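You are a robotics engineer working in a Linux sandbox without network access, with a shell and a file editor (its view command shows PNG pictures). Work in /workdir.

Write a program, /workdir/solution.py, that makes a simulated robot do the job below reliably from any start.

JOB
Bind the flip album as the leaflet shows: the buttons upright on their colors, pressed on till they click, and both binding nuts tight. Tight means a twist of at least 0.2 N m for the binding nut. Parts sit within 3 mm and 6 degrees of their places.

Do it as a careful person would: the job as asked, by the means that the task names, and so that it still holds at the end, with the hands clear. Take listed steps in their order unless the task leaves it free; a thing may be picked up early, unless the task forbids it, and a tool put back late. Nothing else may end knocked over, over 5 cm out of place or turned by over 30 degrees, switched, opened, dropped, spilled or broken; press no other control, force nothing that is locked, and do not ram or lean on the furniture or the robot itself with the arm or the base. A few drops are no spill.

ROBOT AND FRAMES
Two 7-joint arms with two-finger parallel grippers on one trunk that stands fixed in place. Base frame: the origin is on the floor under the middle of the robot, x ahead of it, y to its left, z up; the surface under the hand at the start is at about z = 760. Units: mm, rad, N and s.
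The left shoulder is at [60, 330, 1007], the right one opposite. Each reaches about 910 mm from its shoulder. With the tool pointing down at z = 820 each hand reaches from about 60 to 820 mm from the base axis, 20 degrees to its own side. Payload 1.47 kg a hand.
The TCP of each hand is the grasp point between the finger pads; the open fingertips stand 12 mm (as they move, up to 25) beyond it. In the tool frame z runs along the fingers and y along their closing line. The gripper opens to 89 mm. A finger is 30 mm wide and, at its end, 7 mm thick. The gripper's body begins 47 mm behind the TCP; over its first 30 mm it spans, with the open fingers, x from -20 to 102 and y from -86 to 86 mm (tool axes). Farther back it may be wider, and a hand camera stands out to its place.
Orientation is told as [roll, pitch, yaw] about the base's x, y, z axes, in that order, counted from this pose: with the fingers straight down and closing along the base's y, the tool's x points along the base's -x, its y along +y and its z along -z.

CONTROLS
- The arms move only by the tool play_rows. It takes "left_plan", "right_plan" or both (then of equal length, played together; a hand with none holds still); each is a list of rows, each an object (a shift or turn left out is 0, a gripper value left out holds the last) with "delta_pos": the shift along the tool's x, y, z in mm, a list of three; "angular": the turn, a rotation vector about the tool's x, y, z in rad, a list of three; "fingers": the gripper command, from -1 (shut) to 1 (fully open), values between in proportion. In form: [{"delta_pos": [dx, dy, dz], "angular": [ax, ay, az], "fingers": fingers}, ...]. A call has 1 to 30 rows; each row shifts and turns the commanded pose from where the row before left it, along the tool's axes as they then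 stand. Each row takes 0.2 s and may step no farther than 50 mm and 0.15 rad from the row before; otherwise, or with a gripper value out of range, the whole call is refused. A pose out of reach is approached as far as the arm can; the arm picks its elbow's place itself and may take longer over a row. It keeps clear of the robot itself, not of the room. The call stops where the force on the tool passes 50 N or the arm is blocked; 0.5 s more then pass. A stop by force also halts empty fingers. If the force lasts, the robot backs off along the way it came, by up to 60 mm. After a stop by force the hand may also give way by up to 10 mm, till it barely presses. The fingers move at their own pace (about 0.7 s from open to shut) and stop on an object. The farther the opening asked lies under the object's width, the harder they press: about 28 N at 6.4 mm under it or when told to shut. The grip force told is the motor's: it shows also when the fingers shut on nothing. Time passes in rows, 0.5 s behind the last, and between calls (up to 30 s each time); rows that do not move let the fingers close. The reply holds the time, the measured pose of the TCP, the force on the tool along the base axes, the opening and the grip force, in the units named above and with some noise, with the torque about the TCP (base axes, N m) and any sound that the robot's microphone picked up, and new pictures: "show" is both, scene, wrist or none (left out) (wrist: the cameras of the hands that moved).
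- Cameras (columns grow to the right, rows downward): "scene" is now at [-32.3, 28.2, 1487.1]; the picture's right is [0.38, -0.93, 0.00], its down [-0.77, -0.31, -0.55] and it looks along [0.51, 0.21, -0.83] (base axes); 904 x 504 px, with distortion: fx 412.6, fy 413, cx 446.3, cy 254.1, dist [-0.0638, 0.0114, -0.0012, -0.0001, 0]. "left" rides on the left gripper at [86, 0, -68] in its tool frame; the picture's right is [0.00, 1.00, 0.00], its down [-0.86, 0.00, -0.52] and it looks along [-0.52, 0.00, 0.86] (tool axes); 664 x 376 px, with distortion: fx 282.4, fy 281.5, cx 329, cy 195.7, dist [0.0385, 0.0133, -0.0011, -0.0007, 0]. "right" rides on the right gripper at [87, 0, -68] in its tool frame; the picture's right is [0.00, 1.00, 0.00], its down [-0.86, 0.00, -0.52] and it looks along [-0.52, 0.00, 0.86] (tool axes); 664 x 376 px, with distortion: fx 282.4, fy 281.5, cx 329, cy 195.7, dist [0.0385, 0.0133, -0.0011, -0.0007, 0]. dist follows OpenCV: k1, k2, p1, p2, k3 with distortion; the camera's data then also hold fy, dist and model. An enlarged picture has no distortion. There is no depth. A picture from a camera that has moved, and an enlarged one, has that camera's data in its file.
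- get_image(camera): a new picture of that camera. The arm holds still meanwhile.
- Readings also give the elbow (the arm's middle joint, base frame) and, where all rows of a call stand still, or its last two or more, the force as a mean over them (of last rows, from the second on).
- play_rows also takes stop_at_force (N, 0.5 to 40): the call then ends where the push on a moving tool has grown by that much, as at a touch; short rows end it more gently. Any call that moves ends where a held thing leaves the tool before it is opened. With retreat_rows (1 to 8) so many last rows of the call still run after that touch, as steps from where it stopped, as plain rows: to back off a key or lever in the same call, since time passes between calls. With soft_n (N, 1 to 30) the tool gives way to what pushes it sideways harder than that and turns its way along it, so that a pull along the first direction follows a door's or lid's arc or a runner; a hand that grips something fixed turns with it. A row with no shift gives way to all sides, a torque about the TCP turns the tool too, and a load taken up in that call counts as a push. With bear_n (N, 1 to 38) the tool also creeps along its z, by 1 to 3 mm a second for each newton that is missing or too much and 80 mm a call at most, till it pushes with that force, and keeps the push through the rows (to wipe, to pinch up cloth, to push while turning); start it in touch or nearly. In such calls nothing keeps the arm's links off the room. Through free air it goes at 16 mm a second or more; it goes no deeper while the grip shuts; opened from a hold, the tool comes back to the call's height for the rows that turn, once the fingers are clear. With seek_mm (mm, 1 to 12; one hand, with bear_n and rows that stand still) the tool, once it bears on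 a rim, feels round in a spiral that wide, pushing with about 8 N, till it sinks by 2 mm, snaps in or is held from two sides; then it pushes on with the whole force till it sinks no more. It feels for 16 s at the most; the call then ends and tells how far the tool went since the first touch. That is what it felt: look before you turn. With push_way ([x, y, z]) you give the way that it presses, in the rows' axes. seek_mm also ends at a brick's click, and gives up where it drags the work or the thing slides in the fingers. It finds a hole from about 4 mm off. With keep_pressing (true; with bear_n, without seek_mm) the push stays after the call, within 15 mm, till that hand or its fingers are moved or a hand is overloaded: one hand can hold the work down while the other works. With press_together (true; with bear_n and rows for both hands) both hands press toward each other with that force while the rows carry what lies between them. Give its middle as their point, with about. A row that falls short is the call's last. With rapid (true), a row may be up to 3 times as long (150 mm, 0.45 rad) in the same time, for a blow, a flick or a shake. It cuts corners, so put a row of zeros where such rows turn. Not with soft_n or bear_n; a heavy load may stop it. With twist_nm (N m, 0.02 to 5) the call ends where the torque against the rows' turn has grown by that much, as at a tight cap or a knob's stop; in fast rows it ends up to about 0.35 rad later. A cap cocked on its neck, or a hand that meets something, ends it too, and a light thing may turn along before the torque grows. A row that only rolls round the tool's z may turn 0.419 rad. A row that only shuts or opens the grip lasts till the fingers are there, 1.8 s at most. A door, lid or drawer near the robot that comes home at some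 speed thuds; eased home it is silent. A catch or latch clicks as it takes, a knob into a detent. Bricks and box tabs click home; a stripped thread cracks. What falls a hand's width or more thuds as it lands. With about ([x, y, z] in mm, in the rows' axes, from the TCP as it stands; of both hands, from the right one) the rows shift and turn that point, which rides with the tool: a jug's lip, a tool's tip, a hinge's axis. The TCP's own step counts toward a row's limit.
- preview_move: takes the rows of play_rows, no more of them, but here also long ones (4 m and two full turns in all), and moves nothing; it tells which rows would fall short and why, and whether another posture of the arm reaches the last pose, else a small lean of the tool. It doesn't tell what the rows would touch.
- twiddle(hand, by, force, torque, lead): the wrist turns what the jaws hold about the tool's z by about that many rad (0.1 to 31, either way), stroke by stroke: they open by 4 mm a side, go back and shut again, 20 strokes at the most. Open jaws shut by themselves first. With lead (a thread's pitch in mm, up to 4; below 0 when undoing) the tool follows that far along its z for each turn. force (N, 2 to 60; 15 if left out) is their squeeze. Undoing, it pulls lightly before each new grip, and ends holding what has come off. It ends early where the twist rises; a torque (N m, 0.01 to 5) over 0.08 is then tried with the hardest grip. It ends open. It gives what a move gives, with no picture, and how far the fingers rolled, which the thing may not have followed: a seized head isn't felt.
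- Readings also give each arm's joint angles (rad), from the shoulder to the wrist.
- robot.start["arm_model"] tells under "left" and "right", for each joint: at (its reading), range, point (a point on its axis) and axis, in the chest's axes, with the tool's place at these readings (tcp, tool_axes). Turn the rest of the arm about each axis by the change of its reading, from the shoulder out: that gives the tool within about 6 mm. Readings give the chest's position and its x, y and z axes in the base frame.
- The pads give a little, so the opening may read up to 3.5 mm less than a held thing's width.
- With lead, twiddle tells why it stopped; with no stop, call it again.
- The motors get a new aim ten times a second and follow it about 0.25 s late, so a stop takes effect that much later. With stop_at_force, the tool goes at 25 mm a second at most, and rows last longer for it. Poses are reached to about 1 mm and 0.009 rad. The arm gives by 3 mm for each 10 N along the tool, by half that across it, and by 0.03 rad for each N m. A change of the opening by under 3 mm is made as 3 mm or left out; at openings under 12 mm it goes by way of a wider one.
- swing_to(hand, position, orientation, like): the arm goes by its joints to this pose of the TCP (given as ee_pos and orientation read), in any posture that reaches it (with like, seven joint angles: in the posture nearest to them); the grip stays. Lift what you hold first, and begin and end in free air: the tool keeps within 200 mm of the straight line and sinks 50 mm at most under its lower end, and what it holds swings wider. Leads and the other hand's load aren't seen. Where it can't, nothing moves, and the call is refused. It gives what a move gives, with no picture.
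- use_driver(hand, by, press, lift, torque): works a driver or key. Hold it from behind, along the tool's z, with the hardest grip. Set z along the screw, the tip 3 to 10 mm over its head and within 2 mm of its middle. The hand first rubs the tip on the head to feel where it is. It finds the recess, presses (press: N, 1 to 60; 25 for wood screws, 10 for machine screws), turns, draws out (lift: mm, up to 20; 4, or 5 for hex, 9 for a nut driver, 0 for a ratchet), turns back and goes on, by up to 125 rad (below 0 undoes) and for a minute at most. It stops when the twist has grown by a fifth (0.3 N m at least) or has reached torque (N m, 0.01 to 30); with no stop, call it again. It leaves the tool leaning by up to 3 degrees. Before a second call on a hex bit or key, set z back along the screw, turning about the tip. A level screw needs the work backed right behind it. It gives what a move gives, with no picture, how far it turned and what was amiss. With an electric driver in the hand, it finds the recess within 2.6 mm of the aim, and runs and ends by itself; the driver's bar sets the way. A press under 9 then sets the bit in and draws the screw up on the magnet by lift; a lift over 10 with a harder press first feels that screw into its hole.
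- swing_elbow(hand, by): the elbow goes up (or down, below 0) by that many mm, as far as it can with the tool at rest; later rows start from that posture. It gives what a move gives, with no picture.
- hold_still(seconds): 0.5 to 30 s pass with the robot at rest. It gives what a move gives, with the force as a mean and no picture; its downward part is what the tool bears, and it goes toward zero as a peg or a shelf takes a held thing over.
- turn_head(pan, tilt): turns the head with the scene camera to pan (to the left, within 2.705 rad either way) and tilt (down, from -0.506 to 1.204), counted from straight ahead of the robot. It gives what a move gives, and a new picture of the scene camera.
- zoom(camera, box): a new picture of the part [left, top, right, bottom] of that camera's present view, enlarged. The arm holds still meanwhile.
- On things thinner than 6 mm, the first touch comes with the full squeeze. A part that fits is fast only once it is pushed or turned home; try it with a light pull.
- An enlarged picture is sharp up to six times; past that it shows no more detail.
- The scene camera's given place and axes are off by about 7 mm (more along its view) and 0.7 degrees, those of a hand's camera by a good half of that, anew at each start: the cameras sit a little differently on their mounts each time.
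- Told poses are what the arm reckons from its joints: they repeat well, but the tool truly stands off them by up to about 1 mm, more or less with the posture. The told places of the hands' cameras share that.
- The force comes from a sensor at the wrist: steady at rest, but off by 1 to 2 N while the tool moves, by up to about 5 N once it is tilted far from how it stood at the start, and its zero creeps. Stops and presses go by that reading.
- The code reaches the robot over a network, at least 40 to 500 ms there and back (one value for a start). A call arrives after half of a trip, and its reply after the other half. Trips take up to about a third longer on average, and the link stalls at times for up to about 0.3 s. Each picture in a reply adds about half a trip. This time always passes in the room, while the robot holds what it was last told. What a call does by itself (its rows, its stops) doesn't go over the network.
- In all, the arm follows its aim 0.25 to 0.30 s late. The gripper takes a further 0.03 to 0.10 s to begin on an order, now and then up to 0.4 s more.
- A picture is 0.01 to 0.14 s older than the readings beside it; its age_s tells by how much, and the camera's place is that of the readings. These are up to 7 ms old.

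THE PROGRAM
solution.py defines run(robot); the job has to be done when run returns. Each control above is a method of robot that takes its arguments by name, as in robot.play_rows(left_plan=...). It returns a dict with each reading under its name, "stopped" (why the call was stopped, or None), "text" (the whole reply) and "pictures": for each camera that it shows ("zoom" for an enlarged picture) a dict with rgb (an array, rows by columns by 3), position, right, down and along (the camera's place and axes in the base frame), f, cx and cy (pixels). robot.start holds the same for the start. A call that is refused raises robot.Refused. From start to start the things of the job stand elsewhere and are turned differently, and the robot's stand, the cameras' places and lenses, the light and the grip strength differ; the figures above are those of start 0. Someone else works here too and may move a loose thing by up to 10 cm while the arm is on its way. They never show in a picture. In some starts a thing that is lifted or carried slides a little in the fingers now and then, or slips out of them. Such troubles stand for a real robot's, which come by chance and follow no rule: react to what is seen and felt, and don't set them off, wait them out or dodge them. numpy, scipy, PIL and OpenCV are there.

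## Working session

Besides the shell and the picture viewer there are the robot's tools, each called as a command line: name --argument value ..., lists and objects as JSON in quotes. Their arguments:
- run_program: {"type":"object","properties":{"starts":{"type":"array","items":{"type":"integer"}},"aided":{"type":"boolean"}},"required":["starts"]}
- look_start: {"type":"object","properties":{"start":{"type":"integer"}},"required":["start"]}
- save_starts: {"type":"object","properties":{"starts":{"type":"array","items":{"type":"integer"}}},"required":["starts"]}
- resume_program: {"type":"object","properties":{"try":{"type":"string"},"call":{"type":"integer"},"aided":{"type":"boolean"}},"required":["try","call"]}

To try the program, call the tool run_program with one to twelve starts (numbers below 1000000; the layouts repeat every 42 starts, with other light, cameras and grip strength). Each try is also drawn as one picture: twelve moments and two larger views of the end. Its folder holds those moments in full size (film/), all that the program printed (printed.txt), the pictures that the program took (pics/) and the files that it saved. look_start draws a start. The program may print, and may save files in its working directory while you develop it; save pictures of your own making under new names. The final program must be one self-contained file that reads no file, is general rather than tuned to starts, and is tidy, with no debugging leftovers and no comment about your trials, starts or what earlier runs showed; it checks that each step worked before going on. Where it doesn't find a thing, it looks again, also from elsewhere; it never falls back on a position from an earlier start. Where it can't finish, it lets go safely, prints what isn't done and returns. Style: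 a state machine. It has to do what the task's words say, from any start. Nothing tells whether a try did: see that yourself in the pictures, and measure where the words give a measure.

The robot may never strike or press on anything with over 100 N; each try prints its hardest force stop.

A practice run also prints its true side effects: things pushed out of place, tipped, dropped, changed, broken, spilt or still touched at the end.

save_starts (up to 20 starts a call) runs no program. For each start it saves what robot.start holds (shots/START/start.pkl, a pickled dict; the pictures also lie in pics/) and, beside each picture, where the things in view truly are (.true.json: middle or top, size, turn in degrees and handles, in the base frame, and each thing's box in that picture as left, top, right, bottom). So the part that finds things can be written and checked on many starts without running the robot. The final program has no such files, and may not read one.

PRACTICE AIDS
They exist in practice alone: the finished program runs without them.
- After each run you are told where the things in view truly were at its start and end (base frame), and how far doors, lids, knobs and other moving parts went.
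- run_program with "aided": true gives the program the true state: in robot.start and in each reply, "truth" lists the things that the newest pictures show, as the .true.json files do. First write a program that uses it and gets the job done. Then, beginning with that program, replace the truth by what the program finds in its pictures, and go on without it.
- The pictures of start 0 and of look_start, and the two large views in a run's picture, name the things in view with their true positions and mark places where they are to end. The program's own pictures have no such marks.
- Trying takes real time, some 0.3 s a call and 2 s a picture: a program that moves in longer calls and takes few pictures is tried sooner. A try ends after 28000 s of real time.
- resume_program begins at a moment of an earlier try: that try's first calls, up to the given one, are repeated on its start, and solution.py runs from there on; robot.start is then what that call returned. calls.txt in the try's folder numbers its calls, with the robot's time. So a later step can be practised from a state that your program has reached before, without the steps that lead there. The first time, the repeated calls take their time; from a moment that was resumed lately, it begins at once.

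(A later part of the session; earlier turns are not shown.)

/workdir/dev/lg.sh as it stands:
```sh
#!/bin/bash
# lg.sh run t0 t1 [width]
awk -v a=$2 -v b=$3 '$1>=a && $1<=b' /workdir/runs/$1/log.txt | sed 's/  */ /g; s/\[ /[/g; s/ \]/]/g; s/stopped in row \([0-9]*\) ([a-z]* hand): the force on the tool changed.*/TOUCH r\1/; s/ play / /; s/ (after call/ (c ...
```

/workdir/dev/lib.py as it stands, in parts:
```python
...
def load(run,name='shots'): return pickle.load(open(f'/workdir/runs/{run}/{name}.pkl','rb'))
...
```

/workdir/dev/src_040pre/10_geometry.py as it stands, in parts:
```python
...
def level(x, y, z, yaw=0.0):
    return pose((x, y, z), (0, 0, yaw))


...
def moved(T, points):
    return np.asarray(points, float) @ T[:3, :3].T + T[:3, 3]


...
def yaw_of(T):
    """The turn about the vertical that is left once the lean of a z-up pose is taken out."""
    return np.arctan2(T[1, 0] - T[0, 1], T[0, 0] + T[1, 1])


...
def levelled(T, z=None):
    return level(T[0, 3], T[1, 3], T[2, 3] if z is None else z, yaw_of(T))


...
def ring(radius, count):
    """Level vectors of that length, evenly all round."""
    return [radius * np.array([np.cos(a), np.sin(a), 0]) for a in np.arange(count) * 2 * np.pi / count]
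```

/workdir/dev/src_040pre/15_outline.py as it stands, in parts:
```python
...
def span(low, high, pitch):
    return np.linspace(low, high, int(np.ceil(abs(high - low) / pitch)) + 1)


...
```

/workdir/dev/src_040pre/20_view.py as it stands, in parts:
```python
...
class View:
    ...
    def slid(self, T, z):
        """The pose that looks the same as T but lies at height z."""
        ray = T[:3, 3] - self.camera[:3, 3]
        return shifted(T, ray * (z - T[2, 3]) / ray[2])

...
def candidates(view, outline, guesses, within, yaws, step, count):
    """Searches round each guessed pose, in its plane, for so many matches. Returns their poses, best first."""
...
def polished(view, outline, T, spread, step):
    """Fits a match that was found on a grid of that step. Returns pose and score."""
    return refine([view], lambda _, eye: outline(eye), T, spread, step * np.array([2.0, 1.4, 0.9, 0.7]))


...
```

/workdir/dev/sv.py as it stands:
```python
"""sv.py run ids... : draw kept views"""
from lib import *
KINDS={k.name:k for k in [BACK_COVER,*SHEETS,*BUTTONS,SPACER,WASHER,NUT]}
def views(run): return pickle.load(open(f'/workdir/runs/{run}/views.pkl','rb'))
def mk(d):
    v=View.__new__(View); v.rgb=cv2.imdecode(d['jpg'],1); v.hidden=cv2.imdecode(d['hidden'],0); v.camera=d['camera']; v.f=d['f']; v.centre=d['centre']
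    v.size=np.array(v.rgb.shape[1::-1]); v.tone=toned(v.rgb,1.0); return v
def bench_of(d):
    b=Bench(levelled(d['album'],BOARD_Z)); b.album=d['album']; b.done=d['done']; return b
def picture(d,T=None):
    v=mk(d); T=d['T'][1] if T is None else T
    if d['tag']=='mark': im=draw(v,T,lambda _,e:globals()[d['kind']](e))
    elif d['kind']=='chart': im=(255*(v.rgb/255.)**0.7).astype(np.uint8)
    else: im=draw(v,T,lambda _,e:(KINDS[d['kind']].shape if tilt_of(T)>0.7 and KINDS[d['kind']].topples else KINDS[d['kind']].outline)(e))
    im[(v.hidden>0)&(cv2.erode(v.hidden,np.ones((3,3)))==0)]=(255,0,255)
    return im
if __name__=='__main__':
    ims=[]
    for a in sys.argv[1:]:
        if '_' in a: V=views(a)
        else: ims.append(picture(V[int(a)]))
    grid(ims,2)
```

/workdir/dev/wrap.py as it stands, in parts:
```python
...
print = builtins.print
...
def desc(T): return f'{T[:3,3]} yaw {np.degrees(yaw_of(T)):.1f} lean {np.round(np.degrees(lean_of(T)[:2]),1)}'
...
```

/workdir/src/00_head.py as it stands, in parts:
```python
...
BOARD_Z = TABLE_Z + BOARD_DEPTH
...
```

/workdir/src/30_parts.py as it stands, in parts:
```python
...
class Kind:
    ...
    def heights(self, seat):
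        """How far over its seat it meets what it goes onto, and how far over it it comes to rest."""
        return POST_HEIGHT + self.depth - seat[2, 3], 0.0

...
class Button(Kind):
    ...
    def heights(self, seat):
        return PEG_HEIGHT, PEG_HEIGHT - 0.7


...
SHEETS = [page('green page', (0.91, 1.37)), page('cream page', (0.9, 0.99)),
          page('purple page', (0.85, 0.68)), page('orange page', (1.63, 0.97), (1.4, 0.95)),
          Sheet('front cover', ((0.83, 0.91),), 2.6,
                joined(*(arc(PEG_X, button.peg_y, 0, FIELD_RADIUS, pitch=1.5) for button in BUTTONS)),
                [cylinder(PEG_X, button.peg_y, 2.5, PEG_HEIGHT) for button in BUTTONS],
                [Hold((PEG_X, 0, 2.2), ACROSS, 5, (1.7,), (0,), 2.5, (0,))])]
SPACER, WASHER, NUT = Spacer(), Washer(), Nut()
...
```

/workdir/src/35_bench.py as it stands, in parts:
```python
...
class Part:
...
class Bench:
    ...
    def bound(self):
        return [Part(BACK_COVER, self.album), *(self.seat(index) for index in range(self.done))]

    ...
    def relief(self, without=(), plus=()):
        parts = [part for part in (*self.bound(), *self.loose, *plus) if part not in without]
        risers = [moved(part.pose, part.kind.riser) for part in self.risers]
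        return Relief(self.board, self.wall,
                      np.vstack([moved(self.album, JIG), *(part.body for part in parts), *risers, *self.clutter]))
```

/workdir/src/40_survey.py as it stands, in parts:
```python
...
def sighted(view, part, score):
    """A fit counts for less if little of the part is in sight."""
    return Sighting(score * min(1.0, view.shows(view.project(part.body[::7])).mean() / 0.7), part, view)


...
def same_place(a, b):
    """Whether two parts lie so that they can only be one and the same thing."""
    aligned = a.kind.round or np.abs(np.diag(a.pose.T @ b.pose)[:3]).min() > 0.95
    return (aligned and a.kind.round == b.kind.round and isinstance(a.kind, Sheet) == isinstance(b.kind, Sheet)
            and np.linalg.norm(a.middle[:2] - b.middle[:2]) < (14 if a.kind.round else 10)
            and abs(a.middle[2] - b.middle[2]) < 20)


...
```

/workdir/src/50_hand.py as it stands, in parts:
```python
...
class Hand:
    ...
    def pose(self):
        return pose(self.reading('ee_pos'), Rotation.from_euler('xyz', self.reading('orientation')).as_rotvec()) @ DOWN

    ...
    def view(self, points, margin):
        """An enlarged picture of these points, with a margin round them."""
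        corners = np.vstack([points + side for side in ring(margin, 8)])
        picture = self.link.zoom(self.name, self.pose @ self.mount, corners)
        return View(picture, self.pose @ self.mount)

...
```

```bash
cd /workdir/dev; export OMP_NUM_THREADS=1; cat > l1.py <<'E'
from sv import *
for run,ids in (('041_start54',(40,41,42,45,46,47)),('041_start60',(66,71,72,73))):
    V=views(run)
    for i in ids:
        d=V[i]; v=mk(d); k=KINDS[d['kind']]; T=d['T'][1]
        t=[t for t in d['truth'] if t['name']==d['kind']]
        if not t: print('no truth'); continue
        t=t[0]
        best=[]
        for lx in (-0.2,0,0.2):
            U=pose(t['centre'],(lx,-np.radians(t['tilt']),0))@level(0,0,-2,np.radians(t['yaw']+90))
            U,s=polished(v,k.outline,U,(6,6,12,.15,.15,.1),2.5); U,s=polished(v,k.outline,U,k.spread,0.8); best.append((s,U))
        s,U=max(best,key=lambda b:b[0])
        print(run,i,d['tag'],f'{s:.2f}',desc(U),'| was',desc(T), t['centre'],t['yaw'],t['tilt'])
E
python l1.py
```

```text
no truth
no truth
no truth
no truth
no truth
no truth
no truth
no truth
no truth
no truth
```

```bash
cd /workdir/dev; export OMP_NUM_THREADS=1; python - <<'E'
from sv import *
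V=views('041_start54')
for t in V[40]['truth']: print({k:v for k,v in t.items() if k!='box'})
E
```

```text
{'name': 'spacer strip', 'centre': [487.0, -140.0, 778.0], 'size': [112.0, 14.0, 6.0], 'yaw': -90.0, 'tilt': 0, 'foot_top_z': [775.0, 781.0]}
{'name': 'green album page', 'centre': [575.0, 180.0, 791.0], 'size': [120.0, 58.0, 8.0], 'yaw': -90.0, 'tilt': 0, 'foot_top_z': [787.0, 795.0]}
{'name': 'spacer strip', 'centre': [531.0, -140.0, 778.0], 'size': [112.0, 14.0, 6.0], 'yaw': -90.0, 'tilt': 0, 'foot_top_z': [775.0, 781.0]}
{'name': 'cream album page', 'centre': [534.0, 236.0, 787.0], 'size': [120.0, 58.0, 8.0], 'yaw': -93.0, 'tilt': 37, 'foot_top_z': [766.0, 807.0]}
{'name': 'spacer strip', 'centre': [595.0, 179.0, 784.0], 'size': [112.0, 14.0, 6.0], 'yaw': -90.0, 'tilt': 0, 'foot_top_z': [781.0, 787.0]}
{'name': 'purple album page', 'centre': [523.0, 15.0, 779.0], 'size': [120.0, 58.0, 8.0], 'yaw': -90.0, 'tilt': 0, 'foot_top_z': [775.0, 783.0]}
{'name': 'spacer strip', 'centre': [595.0, 179.0, 792.0], 'size': [112.0, 14.0, 6.0], 'yaw': 90.0, 'tilt': 0, 'foot_top_z': [789.0, 795.0]}
{'name': 'orange album page', 'centre': [523.0, 500.0, 779.0], 'size': [120.0, 58.0, 8.0], 'yaw': -90.0, 'tilt': 0, 'foot_top_z': [775.0, 783.0]}
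{'name': 'spacer strip', 'centre': [663.0, -140.0, 778.0], 'size': [112.0, 14.0, 6.0], 'yaw': -90.0, 'tilt': 0, 'foot_top_z': [775.0, 781.0]}
{'name': 'album front cover', 'centre': [627.0, 345.0, 778.0], 'size': [120.0, 58.0, 7.0], 'yaw': -90.0, 'tilt': 0, 'foot_top_z': [775.0, 782.0]}
{'name': 'washer', 'centre': [495.0, 210.0, 776.0], 'size': [17.0, 17.0, 4.0], 'yaw': -90.0, 'tilt': 0, 'foot_top_z': [774.0, 778.0]}
{'name': 'washer', 'centre': [495.0, 150.0, 776.0], 'size': [17.0, 17.0, 4.0], 'yaw': -90.0, 'tilt': 0, 'foot_top_z': [774.0, 778.0]}
{'name': 'pumpkin button', 'centre': [456.0, 15.0, 770.0], 'size': [22.0, 22.0, 10.0], 'yaw': 104.0, 'tilt': 33, 'foot_top_z': [758.0, 781.0]}
{'name': 'ghost button', 'centre': [524.0, 113.0, 771.0], 'size': [22.0, 22.0, 10.0], 'yaw': 122.0, 'tilt': 0, 'foot_top_z': [766.0, 776.0]}
{'name': 'cat button', 'centre': [592.0, -37.0, 771.0], 'size': [22.0, 22.0, 10.0], 'yaw': 17.0, 'tilt': 0, 'foot_top_z': [766.0, 776.0]}
{'name': 'bat button', 'centre': [694.0, -56.0, 769.0], 'size': [22.0, 22.0, 10.0], 'yaw': 152.0, 'tilt': 31, 'foot_top_z': [757.0, 781.0]}
```

```bash
cd /workdir/dev; export OMP_NUM_THREADS=1; sed -i "s/t\['name'\]==d\['kind'\]/t['name'].split()[0]==d['kind'].split()[0]/" l1.py; python l1.py
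```

```text
041_start54 40 fallen 0.78 [535.96 236.67 785.23] yaw -2.4 lean [ -2.28 -36.9 ] | was [536.61 230.21 769.03] yaw -2.8 lean [ -0.77 -30.84] [534.0, 236.0, 787.0] -93.0 37
041_start54 41 measure 0.84 [535.62 235.98 785.83] yaw -2.5 lean [ -1.58 -37.33] | was [536.12 227.61 773.15] yaw -2.6 lean [ -1.11 -31.  ] [534.0, 236.0, 787.0] -93.0 37
041_start54 42 measure 0.93 [535.91 236.54 785.35] yaw -2.5 lean [ -1.64 -36.93] | was [538.28 235.54 779.69] yaw -2.5 lean [ -1.54 -29.87] [534.0, 236.0, 787.0] -93.0 37
041_start54 45 fallen 0.80 [535.86 236.13 785.76] yaw -2.3 lean [ -1.8  -36.99] | was [535.22 244.43 766.44] yaw -3.7 lean [  8.02 -26.46] [534.0, 236.0, 787.0] -93.0 37
041_start54 46 measure 0.94 [535.88 236.61 785.42] yaw -2.7 lean [ -1.69 -37.11] | was [535.89 236.47 770.36] yaw -2.6 lean [ -2.   -30.48] [534.0, 236.0, 787.0] -93.0 37
041_start54 47 measure 0.81 [535.2  236.17 785.41] yaw -2.6 lean [ -1.77 -36.64] | was [526.28 242.27 760.07] yaw -7.0 lean [  5.89 -28.68] [534.0, 236.0, 787.0] -93.0 37
041_start60 66 fallen 0.71 [464.37 206.38 789.49] yaw 10.5 lean [  8.55 -43.97] | was [529.16 120.27 781.62] yaw -0.4 lean [ -1.03 -14.27] [463.0, 205.0, 789.0] -80.0 44
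041_start60 71 fallen 0.73 [464.78 203.26 790.15] yaw 10.7 lean [  6.37 -42.37] | was [464.22 208.92 763.44] yaw 11.9 lean [  2.01 -33.82] [463.0, 205.0, 789.0] -80.0 44
041_start60 72 measure 0.61 [464.53 205.34 788.19] yaw 10.0 lean [  6.69 -43.27] | was [465.68 206.22 768.63] yaw 11.4 lean [ -0.1  -36.64] [463.0, 205.0, 789.0] -80.0 44
041_start60 73 measure 0.56 [465.54 206.05 788.55] yaw 11.1 lean [  7.25 -42.23] | was [456.12 198.24 757.37] yaw 8.0 lean [  2.03 -35.37] [463.0, 205.0, 789.0] -80.0 44
```

```bash
cd /workdir/dev; export OMP_NUM_THREADS=1; cp -r ../src src_041; cat > l2.py <<'E'
from sv import *
import os
def cases():
    for run in sorted(os.path.basename(p) for p in glob.glob('/workdir/runs/04[0-9]_start*')):
        try: V=views(run)
        except Exception: continue
        for i,d in enumerate(V):
            if d['tag']=='fallen': yield run,i,d
def world(d):
    b=bench_of(d); k=KINDS[d['kind']]; known=b.bound(); lost=[]
    for t in d['truth']:
        n=t['name']
        kk=SPACER if 'spacer' in n else next((s for s in SHEETS if s.name.split()[0] in n),None) if 'album' in n else None
        if kk is None: continue
        c=np.array(t['centre']); p=Part(kk,level(c[0],c[1],c[2]+(3 if kk is SPACER else -2),np.radians(t['yaw']+90)))
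        if any(o.kind is kk and np.linalg.norm(o.middle-p.middle)<5 for o in b.bound()): continue
        if t['tilt']<1 and abs(t['foot_top_z'][0]-775)<0.6 and abs(t['yaw']+90)<2: known.append(p); b.risers.append(p)
        elif kk is k: lost.append(t)
    return b,k,known,lost
if __name__=='__main__':
    C=[c for c in cases()]
    pickle.dump(C,open('/tmp/fallen.pkl','wb'))
    for run,i,d in C:
        b,k,known,lost=world(d)
        print(run,i,k.name,[(t['centre'],t['yaw'],t['tilt']) for t in lost],'| found',desc(d['T'][1]) if not np.allclose(*d['T']) else None)
E
python l2.py
```

```text
040_start45 12 green page [([380.0, 264.0, 782.0], -90.0, 25)] | found [381.16 264.34 777.64] yaw 0.5 lean [ -1.82 -23.14]
040_start45 33 spacer [([469.0, 212.0, 769.0], -90.0, 0)] | found [471.19 248.58 867.78] yaw 1.0 lean [30.82 14.37]
040_start45 38 spacer [([469.0, 212.0, 769.0], -90.0, 0)] | found [465.89 201.24 838.5 ] yaw 1.9 lean [-32.45  -0.06]
040_start45 40 spacer [([469.0, 212.0, 769.0], -90.0, 0)] | found [466.9  233.75 846.75] yaw 4.3 lean [23.06 22.26]
040_start45 51 spacer [([469.0, 212.0, 769.0], -90.0, 0)] | found [466.89 230.98 869.61] yaw 2.0 lean [38.33 10.72]
040_start45 53 spacer [([469.0, 212.0, 769.0], -90.0, 0)] | found [465.46 200.43 835.31] yaw 4.0 lean [-34.33  -7.69]
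040_start45 66 spacer [([469.0, 212.0, 769.0], -90.0, 0)] | found [304.24 414.33 770.85] yaw -2.6 lean [-20.11  41.09]
040_start45 70 spacer [([469.0, 212.0, 769.0], -90.0, 0)] | found [306.54 436.98 780.61] yaw 0.7 lean [ 3.46 43.43]
040_start45 78 spacer [([469.0, 212.0, 769.0], -90.0, 0)] | found [307.11 515.24 786.95] yaw 0.1 lean [-2.53 26.12]
040_start45 82 spacer [([469.0, 212.0, 769.0], -90.0, 0)] | found [303.67 555.28 781.79] yaw -2.4 lean [  4.72 -21.24]
040_start45 86 spacer [([469.0, 212.0, 769.0], -90.0, 0)] | found [305.22 579.68 778.8 ] yaw 0.9 lean [14.64 32.  ]
040_start45 88 spacer [([469.0, 212.0, 769.0], -90.0, 0)] | found [305.04 527.89 776.03] yaw -1.2 lean [-20.84  34.29]
040_start45 92 spacer [([469.0, 212.0, 769.0], -90.0, 0)] | found [306.18 573.85 775.88] yaw -1.2 lean [-6.83 44.65]
040_start45 96 spacer [([469.0, 212.0, 769.0], -90.0, 0)] | found [304.01 579.95 781.91] yaw -1.1 lean [ 3.04 -9.17]
040_start45 100 spacer [([469.0, 212.0, 769.0], -90.0, 0)] | found [305.57 552.26 776.09] yaw -2.1 lean [-20.07  40.06]
040_start45 104 spacer [([469.0, 212.0, 769.0], -90.0, 0)] | found [304.11 578.16 779.8 ] yaw -6.2 lean [18.53 -9.4 ]
040_start45 106 spacer [([469.0, 212.0, 769.0], -90.0, 0)] | found [303.67 523.89 779.4 ] yaw 1.5 lean [-3.9  -7.55]
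040_start45 110 spacer [([469.0, 212.0, 769.0], -90.0, 0)] | found [301.99 578.4  770.94] yaw 7.8 lean [-21.77 -10.84]
040_start46 7 spacer [] | found [555.83 -82.97 797.6 ] yaw 1.6 lean [ 11.46 -23.27]
040_start46 48 spacer [([546.0, 112.0, 769.0], -90.0, 0)] | found [546.56 112.67 768.64] yaw 0.4 lean [ -0.42 -11.45]
040_start46 68 front cover [([462.0, 319.0, 801.0], -92.0, 30)] | found [462.05 320.19 799.78] yaw -0.4 lean [-29.    -7.49]
040_start47 31 cream page [([583.0, 128.0, 787.0], -89.0, 38)] | found [584.21 130.23 783.67] yaw 1.0 lean [ -1.44 -36.83]
040_start50 24 cream page [([463.0, 350.0, 786.0], -91.0, 7)] | found [477.43 220.86 769.37] yaw -0.2 lean [ -6.58 -17.18]
040_start50 75 front cover [([477.0, 224.0, 832.0], -89.0, 20)] | found [475.36 224.18 827.46] yaw 0.2 lean [  1.67 -21.11]
040_start51 7 spacer [] | found [ 508.1  -135.55  791.69] yaw 0.7 lean [  6.14 -21.05]
040_start51 18 green page [([366.0, 277.0, 782.0], -83.0, 22)] | found [420.92 200.6  824.9 ] yaw 1.0 lean [12.69 -5.  ]
040_start51 22 green page [([366.0, 277.0, 782.0], -83.0, 22)] | found [367.32 275.7  781.54] yaw 7.1 lean [  3.17 -21.46]
040_start51 30 spacer [] | found [ 512.21 -139.78  781.91] yaw 0.1 lean [  1.67 -18.6 ]
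040_start7 7 spacer [] | found [ 658.13 -332.63  798.9 ] yaw 1.1 lean [  7.96 -17.78]
040_start7 47 purple page [([525.0, -10.0, 793.0], -91.0, 22)] | found [527.45  -9.32 791.47] yaw -1.5 lean [ -0.34 -18.99]
040_start7 77 front cover [([584.0, 91.0, 799.0], -89.0, 24)] | found [583.47  90.21 795.41] yaw 1.3 lean [-21.78  -1.65]
041_start45 36 purple page [([376.0, 187.0, 787.0], -92.0, 39)] | found [377.05 193.54 795.45] yaw -1.7 lean [ -0.59 -39.06]
041_start45 46 spacer [([501.0, 55.0, 769.0], -90.0, 0)] | found [501.16  55.33 770.45] yaw 0.4 lean [1.09 0.12]
041_start45 60 spacer [([433.0, 130.0, 795.0], -92.0, 28)] | found [432.93 125.45 786.59] yaw -0.6 lean [26.01  4.13]
041_start54 10 spacer [([582.0, -99.0, 778.0], -90.0, 1)] | found [ 660.43 -134.38  789.72] yaw 0.5 lean [  3.63 -23.34]
041_start54 15 spacer [([582.0, -99.0, 778.0], -90.0, 1)] | found [557.21 -14.33 840.62] yaw -2.5 lean [-22.35  31.8 ]
041_start54 40 cream page [([534.0, 236.0, 787.0], -93.0, 37)] | found [536.61 230.21 769.03] yaw -2.8 lean [ -0.77 -30.84]
041_start54 45 cream page [([534.0, 236.0, 787.0], -93.0, 37)] | found [535.22 244.43 766.44] yaw -3.7 lean [  8.02 -26.46]
041_start57 30 spacer [([546.0, -93.0, 779.0], -90.0, 2)] | found [ 653.14 -125.45  800.94] yaw 3.5 lean [ 13.06 -17.64]
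041_start57 35 spacer [([546.0, -93.0, 779.0], -90.0, 2)] | found [452.17  35.62 769.09] yaw 3.4 lean [-10.75  11.39]
041_start57 55 spacer [([567.0, 33.0, 769.0], -90.0, 0)] | found [567.4   33.75 773.22] yaw -0.3 lean [ 1.22 -1.07]
041_start58 18 spacer [] | found [ 611.88 -239.65  778.52] yaw 0.0 lean [  1.12 -24.05]
041_start58 58 orange page [([461.0, 174.0, 786.0], -79.0, 34)] | found [531.12  65.9  786.38] yaw -0.1 lean [ 0.44 -1.41]
041_start58 63 orange page [([461.0, 174.0, 786.0], -79.0, 34)] | found [463.07 173.61 785.65] yaw 11.3 lean [  5.84 -33.61]
041_start60 8 spacer [] | found [ 610.08 -186.83  784.55] yaw 0.3 lean [  3.38 -21.47]
041_start60 13 spacer [] | found [502.82 -73.49 841.41] yaw 3.9 lean [-19.6   -7.86]
041_start60 43 spacer [([510.0, -91.0, 769.0], -88.0, 0)] | found [510.83 -92.32 758.87] yaw 1.5 lean [-10.2   17.86]
041_start60 66 orange page [([463.0, 205.0, 789.0], -80.0, 44)] | found [529.16 120.27 781.62] yaw -0.4 lean [ -1.03 -14.27]
041_start60 71 orange page [([463.0, 205.0, 789.0], -80.0, 44)] | found [464.22 208.92 763.44] yaw 11.9 lean [  2.01 -33.82]
041_start61 8 spacer [([560.0, 48.0, 769.0], -90.0, 0)] | found None
041_start61 11 spacer [([560.0, 48.0, 769.0], -90.0, 0)] | found None
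041_start61 26 green page [([476.0, 228.0, 790.0], -90.0, 3)] | found [530.55 180.35 771.78] yaw 0.4 lean [-12.25 -43.72]
041_start61 31 green page [([476.0, 228.0, 790.0], -90.0, 3)] | found [479.82 228.73 784.24] yaw 2.1 lean [ 5.89 15.6 ]
041_start61 63 spacer [([599.0, 29.0, 769.0], -90.0, 0)] | found [599.95  29.51 768.73] yaw 0.0 lean [ -0.38 -13.62]
041_start61 82 front cover [([459.0, 220.0, 777.0], -97.0, 156)] | found None
041_start61 85 front cover [([459.0, 220.0, 777.0], -97.0, 156)] | found None
```

```bash
cd /workdir/dev; export OMP_NUM_THREADS=1; cat > l3.py <<'E'
from l2 import *
def find_fallen(view, part, relief, known, N=12):
    kind, below = part.kind, levelled(part.pose, BOARD_Z + 20)
    def possible(T, slack):
        body = moved(T, kind.body[::23])
        return (abs(np.percentile(body[:, 2] - relief.heights(body), 2) - 4) < 4 + slack
                and not any(same_place(Part(kind, T), other) for other in known))
    planes = [pose(view.slid(below, BOARD_Z + z)[:3, 3], lean) @ level(0, 0, 0, yaw_of(below))
              for slope, count in ((0, 1), (0.2, 6), (0.4, 12), (0.6, 18), (0.8, 12)) for lean in ring(slope, count)
              for z in np.arange(4 - 80 * slope, 66 + 50 * slope, 15)]
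    fits = []
    for T in islice((T for T in candidates(view, kind.outline, planes, 80, span(-kind.spin, kind.spin, 0.07), 2.5, 2) if possible(T, 7)), N):
        T, _ = polished(view, kind.outline, T, (6, 6, 12, 0.15, 0.15, 0.06), 2.5)
        T, score = polished(view, kind.outline, T, kind.spread, 0.8)
        fits.append(sighted(view, Part(kind, T), score * possible(T, 4)))
    return sorted((fit for fit in fits if fit.score >= kind.least_score - 0.08), key=lambda fit: -fit.score)[:1]
if __name__=='__main__':
  C=pickle.load(open('/tmp/fallen.pkl','rb'))
  C=[c for c in C if not (c[0]=='040_start45' and c[1]>40)]
  for run,i,d in C[int(sys.argv[1])::2]:
    b,k,known,lost=world(d); t0=time.time()
    o=find_fallen(mk(d),Part(k,d['T'][0]),b.relief(),known)
    e=min((np.linalg.norm(o[0].part.middle+(o[0].part.pose[:3,2]*2.6 if k is not SPACER else 0)-t['centre']) for t in lost),default=-1) if o else -1
    print(run,i,k.name,[(t['centre'],t['yaw'],t['tilt']) for t in lost],'|',f'{o[0].score:.2f} err {e:.1f} '+desc(o[0].part.pose) if o else None,f'{time.time()-t0:.0f}s',flush=True)
E
(python l3.py 0 > /tmp/a0 & python l3.py 1 > /tmp/a1; wait); sort /tmp/a0 /tmp/a1
```

```text
040_start45 12 green page [([380.0, 264.0, 782.0], -90.0, 25)] | 0.80 err 2.8 [381.16 264.35 777.68] yaw 0.5 lean [ -1.82 -23.15] 16s
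040_start45 33 spacer [([469.0, 212.0, 769.0], -90.0, 0)] | None 34s
040_start45 38 spacer [([469.0, 212.0, 769.0], -90.0, 0)] | None 34s
040_start45 40 spacer [([469.0, 212.0, 769.0], -90.0, 0)] | None 35s
040_start46 48 spacer [([546.0, 112.0, 769.0], -90.0, 0)] | 0.77 err 3.0 [546.56 112.88 769.3 ] yaw 0.4 lean [ -0.1  -10.39] 34s
040_start46 68 front cover [([462.0, 319.0, 801.0], -92.0, 30)] | 0.85 err 1.8 [462.05 320.19 799.78] yaw -0.4 lean [-29.    -7.49] 16s
040_start46 7 spacer [] | 0.83 err -1.0 [555.83 -82.97 797.6 ] yaw 1.6 lean [ 11.46 -23.27] 35s
040_start47 31 cream page [([583.0, 128.0, 787.0], -89.0, 38)] | 0.69 err 3.0 [584.21 130.24 783.68] yaw 1.0 lean [ -1.43 -36.83] 16s
040_start50 24 cream page [([463.0, 350.0, 786.0], -91.0, 7)] | 0.61 err 117.4 [474.09 238.57 818.12] yaw 1.2 lean [ 18.85 -11.99] 16s
040_start50 75 front cover [([477.0, 224.0, 832.0], -89.0, 20)] | 0.90 err 2.3 [475.35 223.42 830.06] yaw 0.2 lean [  0.65 -22.47] 17s
040_start51 18 green page [([366.0, 277.0, 782.0], -83.0, 22)] | 0.85 err 4.2 [366.57 278.03 776.3 ] yaw 7.5 lean [  0.58 -20.16] 17s
040_start51 22 green page [([366.0, 277.0, 782.0], -83.0, 22)] | 0.77 err 1.9 [367.32 275.71 781.53] yaw 7.1 lean [  3.17 -21.46] 17s
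040_start51 30 spacer [] | 0.85 err -1.0 [ 512.2  -139.76  781.97] yaw 0.1 lean [  1.7  -18.63] 36s
040_start51 7 spacer [] | 0.85 err -1.0 [ 508.1  -135.55  791.69] yaw 0.7 lean [  6.14 -21.05] 37s
040_start7 47 purple page [([525.0, -10.0, 793.0], -91.0, 22)] | 0.74 err 2.0 [527.45  -9.3  791.54] yaw -1.5 lean [ -0.31 -19.04] 17s
040_start7 7 spacer [] | 0.78 err -1.0 [ 660.58 -340.91  789.45] yaw 1.2 lean [ 12.33 -23.35] 37s
040_start7 77 front cover [([584.0, 91.0, 799.0], -89.0, 24)] | 0.86 err 2.5 [583.47  90.21 795.41] yaw 1.3 lean [-21.78  -1.65] 17s
041_start45 36 purple page [([376.0, 187.0, 787.0], -92.0, 39)] | 0.76 err 3.7 [377.08 188.91 788.8 ] yaw -2.0 lean [ -0.25 -37.07] 17s
041_start45 46 spacer [([501.0, 55.0, 769.0], -90.0, 0)] | 0.73 err 1.6 [501.16  55.33 770.45] yaw 0.4 lean [1.09 0.12] 37s
041_start45 60 spacer [([433.0, 130.0, 795.0], -92.0, 28)] | None 37s
041_start54 10 spacer [([582.0, -99.0, 778.0], -90.0, 1)] | 0.89 err 87.5 [ 660.43 -134.38  789.72] yaw 0.5 lean [  3.63 -23.34] 37s
041_start54 15 spacer [([582.0, -99.0, 778.0], -90.0, 1)] | None 37s
041_start54 40 cream page [([534.0, 236.0, 787.0], -93.0, 37)] | 0.77 err 1.3 [535.97 236.67 785.17] yaw -2.3 lean [ -2.34 -36.88] 17s
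041_start54 45 cream page [([534.0, 236.0, 787.0], -93.0, 37)] | 0.80 err 1.1 [535.86 235.95 786.38] yaw -2.3 lean [ -2.07 -37.12] 17s
041_start57 30 spacer [([546.0, -93.0, 779.0], -90.0, 2)] | 0.68 err 76.6 [ 476.07 -123.72  796.81] yaw 19.8 lean [-15.08 -39.83] 35s
041_start57 35 spacer [([546.0, -93.0, 779.0], -90.0, 2)] | None 35s
041_start57 55 spacer [([567.0, 33.0, 769.0], -90.0, 0)] | 0.75 err 1.5 [567.4   33.75 773.22] yaw -0.3 lean [ 1.22 -1.07] 34s
041_start58 18 spacer [] | None 35s
041_start58 58 orange page [([461.0, 174.0, 786.0], -79.0, 34)] | 0.61 err 107.4 [519.84  92.02 820.99] yaw 1.2 lean [2.59 0.71] 16s
041_start58 63 orange page [([461.0, 174.0, 786.0], -79.0, 34)] | 0.79 err 1.7 [463.07 173.57 785.75] yaw 11.3 lean [  5.81 -33.67] 16s
041_start60 13 spacer [] | None 35s
041_start60 43 spacer [([510.0, -91.0, 769.0], -88.0, 0)] | 0.69 err 1.1 [510.62 -90.19 772.06] yaw 2.3 lean [ 1.47 -0.12] 33s
041_start60 66 orange page [([463.0, 205.0, 789.0], -80.0, 44)] | 0.63 err 91.6 [521.07 141.63 818.48] yaw -0.9 lean [-1.96 11.54] 16s
041_start60 71 orange page [([463.0, 205.0, 789.0], -80.0, 44)] | 0.72 err 3.0 [464.75 203.31 790.04] yaw 10.7 lean [  6.37 -42.23] 16s
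041_start60 8 spacer [] | 0.84 err -1.0 [ 610.08 -186.83  784.55] yaw 0.3 lean [  3.38 -21.47] 35s
041_start61 11 spacer [([560.0, 48.0, 769.0], -90.0, 0)] | None 33s
041_start61 26 green page [([476.0, 228.0, 790.0], -90.0, 3)] | 0.85 err 2.2 [477.65 229.18 787.68] yaw 0.4 lean [-0.76  0.64] 16s
041_start61 31 green page [([476.0, 228.0, 790.0], -90.0, 3)] | 0.89 err 2.1 [477.56 228.09 786.84] yaw 0.4 lean [ 0.13 -0.78] 16s
041_start61 63 spacer [([599.0, 29.0, 769.0], -90.0, 0)] | 0.71 err 2.2 [600.    30.79 772.05] yaw 0.0 lean [ 1.32 -2.24] 34s
041_start61 8 spacer [([560.0, 48.0, 769.0], -90.0, 0)] | None 34s
041_start61 82 front cover [([459.0, 220.0, 777.0], -97.0, 156)] | None 16s
041_start61 85 front cover [([459.0, 220.0, 777.0], -97.0, 156)] | None 15s
```

```bash
cd /workdir; cat dev/exp_nut.py | head -40; for s in 57:870:1030 58:970:1180 45:920:1210; do IFS=: read a b c <<< "$s"; echo "=== $a"; dev/lg.sh 041_start$a $b $c 200 | grep -v ' c[0-9]* \|CHOOSE\|RECOVER' | head -44; done
```

```text
# ---- experiment: nuts only
_reg = Job.register
def _register(self):
    nxt = _reg(self); self.bench.done = 16; return nxt
Job.register = _register
def nut_yaw(self, tag=''):
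    hand, seat = self.hand, self.bench.seat()
    _quiet[0] = True
    v = hand.view_past(seat.body[::7], 6)
    s = measure(v, seat, 3, NUT.yaws(0.2), [raised(seat.pose, h) for h in (1.5,)])
    _quiet[0] = False
    tr = [(t['yaw'], t['centre']) for t in (self.link.now.get('truth') or []) if 'nut' in t['name'] and np.hypot(*(np.array(t['centre'][:2]) - seat.pose[:2, 3])) < 10]
    log('   NUT', tag, f'{s.score:.2f} yaw15 {np.degrees(yaw_of(s.part.pose)) % 15:.1f} z {s.part.pose[2,3]:.1f} tool {np.degrees(heading(hand.pose)):.1f} Tz {hand.reading("torque")[2]}', tr)
def _tighten(self):
    hand, seat, width = self.hand, self.bench.seat().pose, 2 * NUT.radius
    tool = tool_at(seat[:3, 3] + UP * (fingertip(width) - 7), hand.bearing(hand.pose) - np.pi)
    hand.travel(raised(tool, 25), self.bench.relief(plus=[Part(NUT, raised(seat, 7))]), width + 12)
    hand.approach(tool, UP, (0,))
    def back():
        hand.grip(width + 12); hand.go(tool)
    for _ in range(3):
        r = self.link.call('twiddle', hand=hand.name, by=18, torque=0.08, lead=1.0); hand.aim = hand.pose
        log(r['text'][:900].replace('\n', ' | '))
        back()
        if r['stopped']: break
    nut_yaw(self, 'seated')
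    if self.bench.done == 16:
        for stroke in range(2):
            hand.grip(0)
            for T in screwing(hand.aim, seat[:3, 3], 1.2 if not stroke else 0.5, 0.1 if not stroke else 0.05):
                hand.play([T]); nut_yaw(self, 'slow')
            back(); nut_yaw(self, 'after slow')
        for lim, step in ((0.2, 0.06), (0.24, 0.06), (0.28, 0.06), (0.4, 0.06), (0.4, 0.15), (0.4, 0.4)):
            hand.grip(0)
            hand.play(screwing(hand.aim, seat[:3, 3], 1.2, step), twist_nm=lim)
            back(); nut_yaw(self, f'after {lim} {step}')
    else:
        for lim in (0.15, 0.2, 0.25, 0.3, 0.4):
            r = self.link.call('twiddle', hand=hand.name, by=3, torque=lim, lead=1.0, force=60); hand.aim = hand.pose
=== 57
 878.4 CARRY step 12 (c 403)
 878.4 DROP cat button 6 of 11
 880.9 !! SETBACK the cat button slipped out of the fingers
 882.2 SEARCH step 12 (c 405)
 888.5 sightings#94 0 of 2 missing ['cat button']
 898.3 sightings#96 1 of 2 missing ['cat button']
 898.3 cat button 0.70 [-12.37 -24.8 69.13] yaw -89.0 lean [75.3 1.6] tilt 75
 903.1 measure#98 cat button 0.42 shift [-0.12 0.46 -1.14] tilt 179 [562.58 160.98 826.97] yaw 147.4 lean [-173. -45.2] | err [18.61 110.88 55.97] true yaw 140.0 tilt 148
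 908.3 measure#99 cat button 0.37 shift [3.27 4.38 -3.06] tilt 179 [565.94 164.72 825.05] yaw 13.8 lean [146. -103.4] | err [22. 114.8 54.05] true yaw 140.0 tilt 148
 916.2 sightings#100 1 of 2 missing ['cat button']
 916.2 cat button 0.70 [-37.39 -130.37 8.67] yaw -179.4 lean [1.2 -104.3] tilt 104
 927.6 measure#104 cat button 0.44 shift [1.96 -0.11 1.65] tilt 28 [544.42 52.05 781.96] yaw -53.4 lean [-28.2 -2.1] | err [0.59 -0.31 1.55] true yaw 140.0 tilt 148
 932.0 measure#105 cat button 0.38 shift [1.64 -1.7 -5.04] tilt 173 [544.83 47.95 765.9] yaw 155.7 lean [44.8 167.5] | err [0.28 -1.9 -5.13] true yaw 140.0 tilt 148
 936.8 sightings#106 0 of 2 missing ['cat button']
 940.1 sightings#108 0 of 2 missing ['cat button']
 943.0 sightings#110 0 of 2 missing ['cat button']
 945.8 sightings#112 0 of 2 missing ['cat button']
 951.0 sightings#114 0 of 2 missing ['cat button']
 953.9 sightings#116 0 of 2 missing ['cat button']
 956.7 sightings#118 0 of 2 missing ['cat button']
 956.7 !! SETBACK the cat button is nowhere to be seen
 956.7 plan cat button left BIND gap 12 w 22 G [0. 0. 16.92] yaw 90.0 lean [0. 0.] tool [616.34 32.77 793.05] yaw 21.6 lean [0. 0.] goal [562.9 166.31 831.7] yaw 0.4 lean [0. 0.] cpu 0.0
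 956.7 SEARCH step 12 (c 438)
 962.1 sightings#120 0 of 2 missing ['cat button']
 975.9 sightings#124 0 of 2 missing ['cat button']
 979.1 sightings#126 0 of 2 missing ['cat button']
 982.1 sightings#128 0 of 2 missing ['cat button']
 985.7 sightings#130 2 of 2 missing []
 985.7 cat button 0.70 [-10.34 -5. 68.5] yaw 75.2 lean [-73.2 19.2] tilt 76
 985.7 cat button 0.70 [-28.72 -127.54 8.47] yaw 61.6 lean [-77.3 41.8] tilt 88
 990.9 measure#132 cat button 0.57 shift [-1.18 0.79 0.63] tilt 178 [562.65 172.6 832.65] yaw 25.6 lean [-4.2 -178.4] | err [18.78 122.6 61.65] true yaw 140.0 tilt 148
 1000.9 measure#133 cat button 0.32 shift [-3.1 17.08 -0.47] tilt 90 [559.03 184.24 836.56] yaw -111.6 lean [83.5 -33.] | err [16.87 138.89 60.55] true yaw 140.0 tilt 148
 1005.1 measure#134 cat button 0.45 shift [0.1 -4.12 -7.09] tilt 176 [544.82 49.89 769.71] yaw 93.5 lean [31.1 -172.8] | err [1.2 -0.04 -1.31] true yaw 140.0 tilt 148
 1010.3 measure#135 cat button 0.52 shift [-0.92 -6.33 -0.08] tilt 174 [544.2 48.27 776.73] yaw -164.2 lean [-173.9 2.3] | err [0.19 -2.26 5.71] true yaw 140.0 tilt 148
 1017.3 sightings#136 0 of 2 missing ['cat button']
 1020.1 sightings#138 0 of 2 missing ['cat button']
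 1022.9 sightings#140 0 of 2 missing ['cat button']
 1022.9 !! SETBACK the cat button is nowhere to be seen
 1022.9 plan cat button left BIND gap 12 w 22 G [0. 0. 16.92] yaw 90.0 lean [0. 0.] tool [616.34 32.77 793.05] yaw 21.6 lean [0. 0.] goal [562.9 166.31 831.7] yaw 0.4 lean [0. 0.] cpu 0.0
 1022.9 SEARCH step 12 (c 469)
 1028.3 sightings#142 1 of 2 missing ['cat button']
 1028.3 cat button 0.70 [-37.4 -130.39 8.67] yaw -179.2 lean [1.5 -104.4] tilt 104
=== 58
 972.7 measure#113 washer 0.30 shift [-3.6 -4.43 -1.21] tilt 20 [441.36 106.34 777.27] yaw 1.0 lean [-19.2 -7.] | err [18.58 2.75 7.59] true yaw -52.0 tilt 180
 976.6 measure#114 washer 0.34 shift [-4.07 -4.15 -2.14] tilt 26 [441.4 106.75 776.28] yaw -1.5 lean [-23.8 9.6] | err [18.11 3.03 6.66] true yaw -52.0 tilt 180
 976.6 !! SETBACK the washer is not where it was seen
 976.6 SEARCH step 14 (c 496)
 981.1 sightings#115 2 of 2 missing []
 981.1 washer 0.83 [-102.59 22.61 2.2] yaw 0.0 lean [0.8 1.3] tilt 2
 981.1 washer 0.66 [12.31 2.88 57.36] yaw -2.9 lean [-25.5 20.6] tilt 33
 984.0 measure#117 washer 0.84 shift [-0.13 0.39 1.15] tilt 1 [423.02 103.57 770.84] yaw -0.1 lean [0.8 -0.4] | err [0.03 0.6 1.04] true yaw -52.0 tilt 180
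 984.0 plan washer left BIND gap 12 w 17 G [0. 0. 21.66] yaw 15.0 lean [0. 0.] tool [423.03 103.09 791.25] yaw 14.9 lean [0. 0.] goal [541.11 118.97 824.84] yaw 0.8 lean [0. 0.] cpu 0.8
 984.0 PICK step 14 (c 500)
 1003.9 CARRY step 14 (c 507)
 1006.6 ALIGN step 14 (c 508)
 1006.6 measure#118 washer 0.83 shift [-0.15 0.07 -0.76] turn [-0.17 0.25 0.02] [561.36 119.53 848.23] yaw 0.4 lean [-0.1 -0.1] | err [0.36 0.53 0.43] true yaw -51.0 tilt 180
 1006.6 mark#119 0.87 shift [-0.07 1.21 -0.]
 1006.6 mark#120 0.89 shift [0.22 0.51 -0.]
 1006.6 album shift [0.68 0.81 -0.94] [522.34 79.5 780.5] yaw 0.6 lean [0. 0.]
 1006.6 INSERT step 14 (c 511)
 1014.9 SLIDE step 14 (c 515)
 1021.7 LET_GO step 14 (c 519)
 1024.3 CHECK step 14 (c 521)
 1026.0 measure#121 washer 0.82 shift [-0.66 -0.14 2.] turn [-0.6 -3.04 -0.01] [541.27 119.57 825.91] yaw 0.6 lean [-0.6 -3.1] | err [0.37 0.55 1.11] true yaw -51.0 tilt 180
 1026.0 plan washer left BIND gap 12 w 17 G [0. 0. 18.96] yaw 60.0 lean [0. 0.] tool [445.11 50.17 797.56] yaw 59.9 lean [0. 0.] goal [542.76 39.71 823.9] yaw 105.6 lean [0. 0.] cpu 0.0
 1026.0 LOOK step 15 (c 523)
 1028.6 measure#122 washer 0.79 shift [-3.43 -1.5 -0.34] tilt 1 [441.7 48.67 778.26] yaw -0.1 lean [-0.3 0.6] | err [0.68 -0.33 0.46] true yaw -90.0 tilt 0
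 1028.6 plan washer left BIND gap 12 w 17 G [0. 0. 18.96] yaw 30.0 lean [0. 0.] tool [441.64 48.56 797.56] yaw 29.9 lean [0. 0.] goal [542.76 39.71 823.9] yaw 135.6 lean [0. 0.] cpu 0.0
 1028.6 PICK step 15 (c 525)
 1040.7 CARRY step 15 (c 531)
 1040.7 DROP washer 9 of 19
 1043.6 !! SETBACK the washer slipped out of the fingers
 1044.7 SEARCH step 15 (c 533)
 1050.0 sightings#123 0 of 2 missing ['washer']
 1056.8 sightings#125 2 of 2 missing []
 1056.8 washer 0.66 [13.37 -12.35 59.28] yaw -2.1 lean [-13.6 -11.6] tilt 18
 1056.8 washer 0.61 [14.34 6.68 56.15] yaw 3.5 lean [21.6 -19.5] tilt 29
 1059.5 measure#127 washer 0.38 shift [-0.08 10.86 -1.96] tilt 23 [538.96 78.65 823.52] yaw -1.7 lean [-22.5 -2.7] | err [-1.96 -41.03 -1.14] true yaw -51.0 tilt 180
 1063.4 measure#128 washer 0.33 shift [2.96 1.31 2.08] tilt 12 [542.21 68.05 827.66] yaw -1.6 lean [11.6 4.] | err [1.08 -50.58 2.9] true yaw -51.0 tilt 180
 1065.1 measure#129 washer 0.35 shift [2.79 3.87 1.46] tilt 6 [542.27 88.52 828.57] yaw 3.4 lean [4.2 4.8] | err [1.11 -30.35 3.78] true yaw -51.0 tilt 180
 1069.0 measure#130 washer 0.38 shift [-0.49 -1.61 0.6] tilt 25 [538.91 82.4 827.55] yaw 3.8 lean [25.1 2.6] | err [-2.17 -35.84 2.92] true yaw -51.0 tilt 180
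 1076.0 sightings#131 1 of 2 missing ['washer']
 1076.0 washer 0.71 [-34.26 -37.62 12.63] yaw -0.0 lean [0.4 5.7] tilt 6
 1088.8 measure#135 washer 0.38 shift [-2.82 -0.97 4.5] tilt 23 [489.04 41.4 782.99] yaw -0.4 lean [1.9 22.7] | err [-1.66 -0.54 7.33] true yaw 93.0 tilt 90
 1091.8 measure#136 washer 0.32 shift [11.75 -12.17 -4.1] tilt 22 [503.58 30.24 774.41] yaw -0.2 lean [0.6 21.8] | err [12.91 -11.74 -1.27] true yaw 93.0 tilt 90
 1096.3 sightings#137 0 of 2 missing ['washer']
 1099.7 sightings#139 0 of 2 missing ['washer']
=== 45
 927.6 CARRY step 14 (c 459)
 927.6 DROP washer 0 of 21
 929.4 !! SETBACK the washer slipped out of the fingers
 930.3 SEARCH step 14 (c 461)
 938.5 sightings#101 2 of 2 missing []
 938.5 washer 0.67 [-94.04 -31.8 6.9] yaw -0.1 lean [1.4 3.8] tilt 4
 938.5 washer 0.61 [16.3 9.35 60.06] yaw -0.0 lean [8.8 -0.2] tilt 9
 941.8 measure#103 washer 0.70 shift [-1.44 -2.08 -4.05] tilt 1 [329.91 196.01 768.85] yaw 0.0 lean [0.1 1.] | err [-0.12 0.01 -0.95] true yaw -46.0 tilt 0
 941.8 plan washer left DRAG gap 0 w 10.0 G [-8.49 8.49 24.81] yaw 165.0 lean [0. 0.] tool [321.43 204.49 793.67] yaw 165.0 lean [0. 0.] goal [319.31 206.62 769.6] yaw 0.0 lean [0. 0.] cpu 4.8
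 941.8 DRAG step 14 (c 466)
 958.8 plan washer left BIND gap 12 w 17 G [0. 0. 21.66] yaw 165.0 lean [0. 0.] tool [319.31 206.62 791.26] yaw 165.0 lean [0. 0.] goal [445.55 269.75 824.66] yaw 15.3 lean [0. 0.] cpu 0.8
 958.8 LOOK step 14 (c 471)
 961.4 measure#104 washer 0.80 shift [2.12 -1.67 0.09] tilt 1 [321.44 204.95 769.69] yaw -0.0 lean [-0.3 0.4] | err [0.42 -0.05 -0.11] true yaw -46.0 tilt 0
 961.4 plan washer left BIND gap 12 w 17 G [0. 0. 21.66] yaw 165.0 lean [0. 0.] tool [321.44 204.95 791.35] yaw 165.0 lean [0. 0.] goal [445.55 269.75 824.66] yaw 15.3 lean [0. 0.] cpu 0.8
 961.4 PICK step 14 (c 473)
 975.2 CARRY step 14 (c 479)
 977.5 ALIGN step 14 (c 480)
 977.5 measure#105 washer 0.80 shift [0.79 -0.02 0.45] turn [-0.28 -0.46 0.01] [431.97 269.62 848.95] yaw 15.3 lean [-0. -0.6] | err [0.99 0.62 0.15] true yaw -20.0 tilt 0
 977.5 mark#106 0.91 shift [0.75 0.87 -0.]
 977.5 mark#107 0.84 shift [0.92 0.18 -0.]
 977.5 album shift [0.2 0.2 -0.92] [425.97 229.84 780.33] yaw 0.2 lean [0. 0.]
 977.5 INSERT step 14 (c 483)
 986.4 SLIDE step 14 (c 487)
 990.5 LET_GO step 14 (c 489)
 993.1 CHECK step 14 (c 491)
 994.9 measure#108 washer 0.84 shift [-0.2 0.11 1.7] turn [0.19 -0.52 -0.02] [445.63 270.02 825.43] yaw 0.2 lean [0.2 -0.5] | err [0.65 0.02 0.63] true yaw -21.0 tilt 0
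 994.9 plan washer left BIND gap 12 w 17 G [0. 0. 18.96] yaw 60.0 lean [0. 0.] tool [345.16 200.03 797.56] yaw 60.0 lean [0. 0.] goal [446.09 189.9 823.73] yaw 105.2 lean [0. 0.] cpu 0.0
 994.9 LOOK step 15 (c 493)
 999.4 measure#109 washer 0.27 shift [-0.1 -0.4 1.28] tilt 12 [344.82 199.32 779.83] yaw 0.1 lean [9.6 -7.6] | err [-36.94 -75.38 10.08] true yaw -3.0 tilt 0
 1003.4 measure#110 washer 0.26 shift [5.13 -2.46 0.28] tilt 4 [350.21 197.46 778.88] yaw -0.3 lean [3.3 -2.5] | err [-31.71 -77.44 9.08] true yaw -3.0 tilt 0
 1003.4 !! SETBACK the washer is not where it was seen
 1003.4 SEARCH step 15 (c 497)
 1008.0 sightings#111 0 of 2 missing ['washer']
 1014.8 sightings#113 2 of 2 missing []
 1014.8 washer 0.67 [-43.2 49.91 -4.1] yaw 0.1 lean [-1.4 -10.1] tilt 10
 1014.8 washer 0.62 [16.26 8.89 58.14] yaw -0.3 lean [-2.1 -18.9] tilt 19
 1018.1 measure#115 washer 0.75 shift [-0.35 0.72 -2.39] tilt 1 [381.55 275.46 768.54] yaw 0.2 lean [0.8 -0.8] | err [-0.43 0.49 -1.26] true yaw -3.0 tilt 0
 1018.1 plan washer right DRAG gap 0 w 10.0 G [-8.45 8.52 24.81] yaw -0.2 lean [0. 0.] tool [373.08 283.57 794.35] yaw 0.0 lean [0. 0.] goal [375.83 288.94 769.6] yaw 0.2 lean [0. 0.] cpu 4.3
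 1018.1 LOOK step 15 (c 503)
 1041.7 measure#116 washer 0.82 shift [0.22 -0.01 0.11] tilt 0 [381.8 275.08 769.65] yaw 0.2 lean [-0.1 0.4] | err [-0.21 0.08 -0.15] true yaw -3.0 tilt 0
 1041.7 plan washer right DRAG gap 0 w 10.0 G [-12. 0.05 24.81] yaw -0.2 lean [0. 0.] tool [369.8 275.08 794.47] yaw -0.0 lean [0. 0.] goal [376.06 288.94 769.6] yaw 0.2 lean [0. 0.] cpu 4.5
 1041.7 DRAG step 15 (c 514)
 1056.6 plan washer right BIND gap 12 w 17 G [-8. 0. 21.66] yaw 0.0 lean [0. 0.] tool [368.06 288.91 791.26] yaw 0.2 lean [0. 0.] goal [446.09 189.9 824.2] yaw -119.8 lean [0. 0.] cpu 0.7
 1056.6 LOOK step 15 (c 519)
```

```bash
cd /workdir/dev; export OMP_NUM_THREADS=1; ./lg.sh 041_start45 1070 1210 200 | grep -v ' c[0-9]* \|CHOOSE\|RECOVER' | head -24; python sv.py 041_start57 104 105 041_start58 135 136
```

```text
 1074.7 CARRY step 15 (c 527)
 1074.7 DROP washer 9 of 18
 1077.8 !! SETBACK the washer slipped out of the fingers
 1078.9 SEARCH step 15 (c 529)
 1085.0 sightings#118 2 of 2 missing []
 1085.0 washer 0.64 [19.32 8.56 55.88] yaw 1.6 lean [11.1 -18.7] tilt 22
 1085.0 washer 0.63 [18.32 -5.08 57.53] yaw 0.1 lean [-0.3 26.5] tilt 27
 1089.6 measure#120 washer 0.35 shift [1.25 2.62 1.29] tilt 11 [445.95 239.12 828.02] yaw 2.3 lean [9.9 4.1] | err [0.82 -30.57 3.25] true yaw -21.0 tilt 0
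 1091.8 measure#121 washer 0.33 shift [2.85 -9.84 6.1] tilt 7 [447.6 226.84 832.84] yaw 1.7 lean [4.1 5.8] | err [2.42 -43.03 8.06] true yaw -21.0 tilt 0
 1093.8 measure#122 washer 0.33 shift [2.34 1.89 -1.58] tilt 17 [445.28 225.49 825.32] yaw -0.7 lean [2.8 16.9] | err [41.76 -4.42 -5.4] true yaw -12.0 tilt 106
 1097.8 measure#123 washer 0.37 shift [1.58 5.26 5.78] tilt 12 [443.84 228.62 832.72] yaw 1.6 lean [10.4 -5.3] | err [41. -1.06 1.95] true yaw -12.0 tilt 106
 1099.9 sightings#124 0 of 2 missing ['washer']
 1110.3 sightings#126 1 of 2 missing ['washer']
 1110.3 washer 0.67 [-105.23 363.25 3.03] yaw 0.4 lean [-2.5 20.5] tilt 21
 1116.0 measure#130 washer 0.28 shift [0.01 0.67 -6.62] tilt 27 [318.63 591.45 765.07] yaw -0.7 lean [3.4 27.] | err [-127.18 321.55 -59.53] true yaw -21.0 tilt 0
 1120.2 measure#131 washer 0.35 shift [0.87 0.57 -2.28] tilt 22 [318.74 590.76 769.47] yaw 0.8 lean [22.4 2.2] | err [-126.33 321.45 -55.19] true yaw -21.0 tilt 0
 1127.4 sightings#132 0 of 2 missing ['washer']
 1130.3 sightings#134 0 of 2 missing ['washer']
 1133.2 sightings#136 0 of 2 missing ['washer']
 1136.3 sightings#138 0 of 2 missing ['washer']
 1139.5 sightings#140 0 of 2 missing ['washer']
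 1142.7 sightings#142 0 of 2 missing ['washer']
 1145.6 sightings#144 0 of 2 missing ['washer']
 1145.6 !! SETBACK the washer is nowhere to be seen
```

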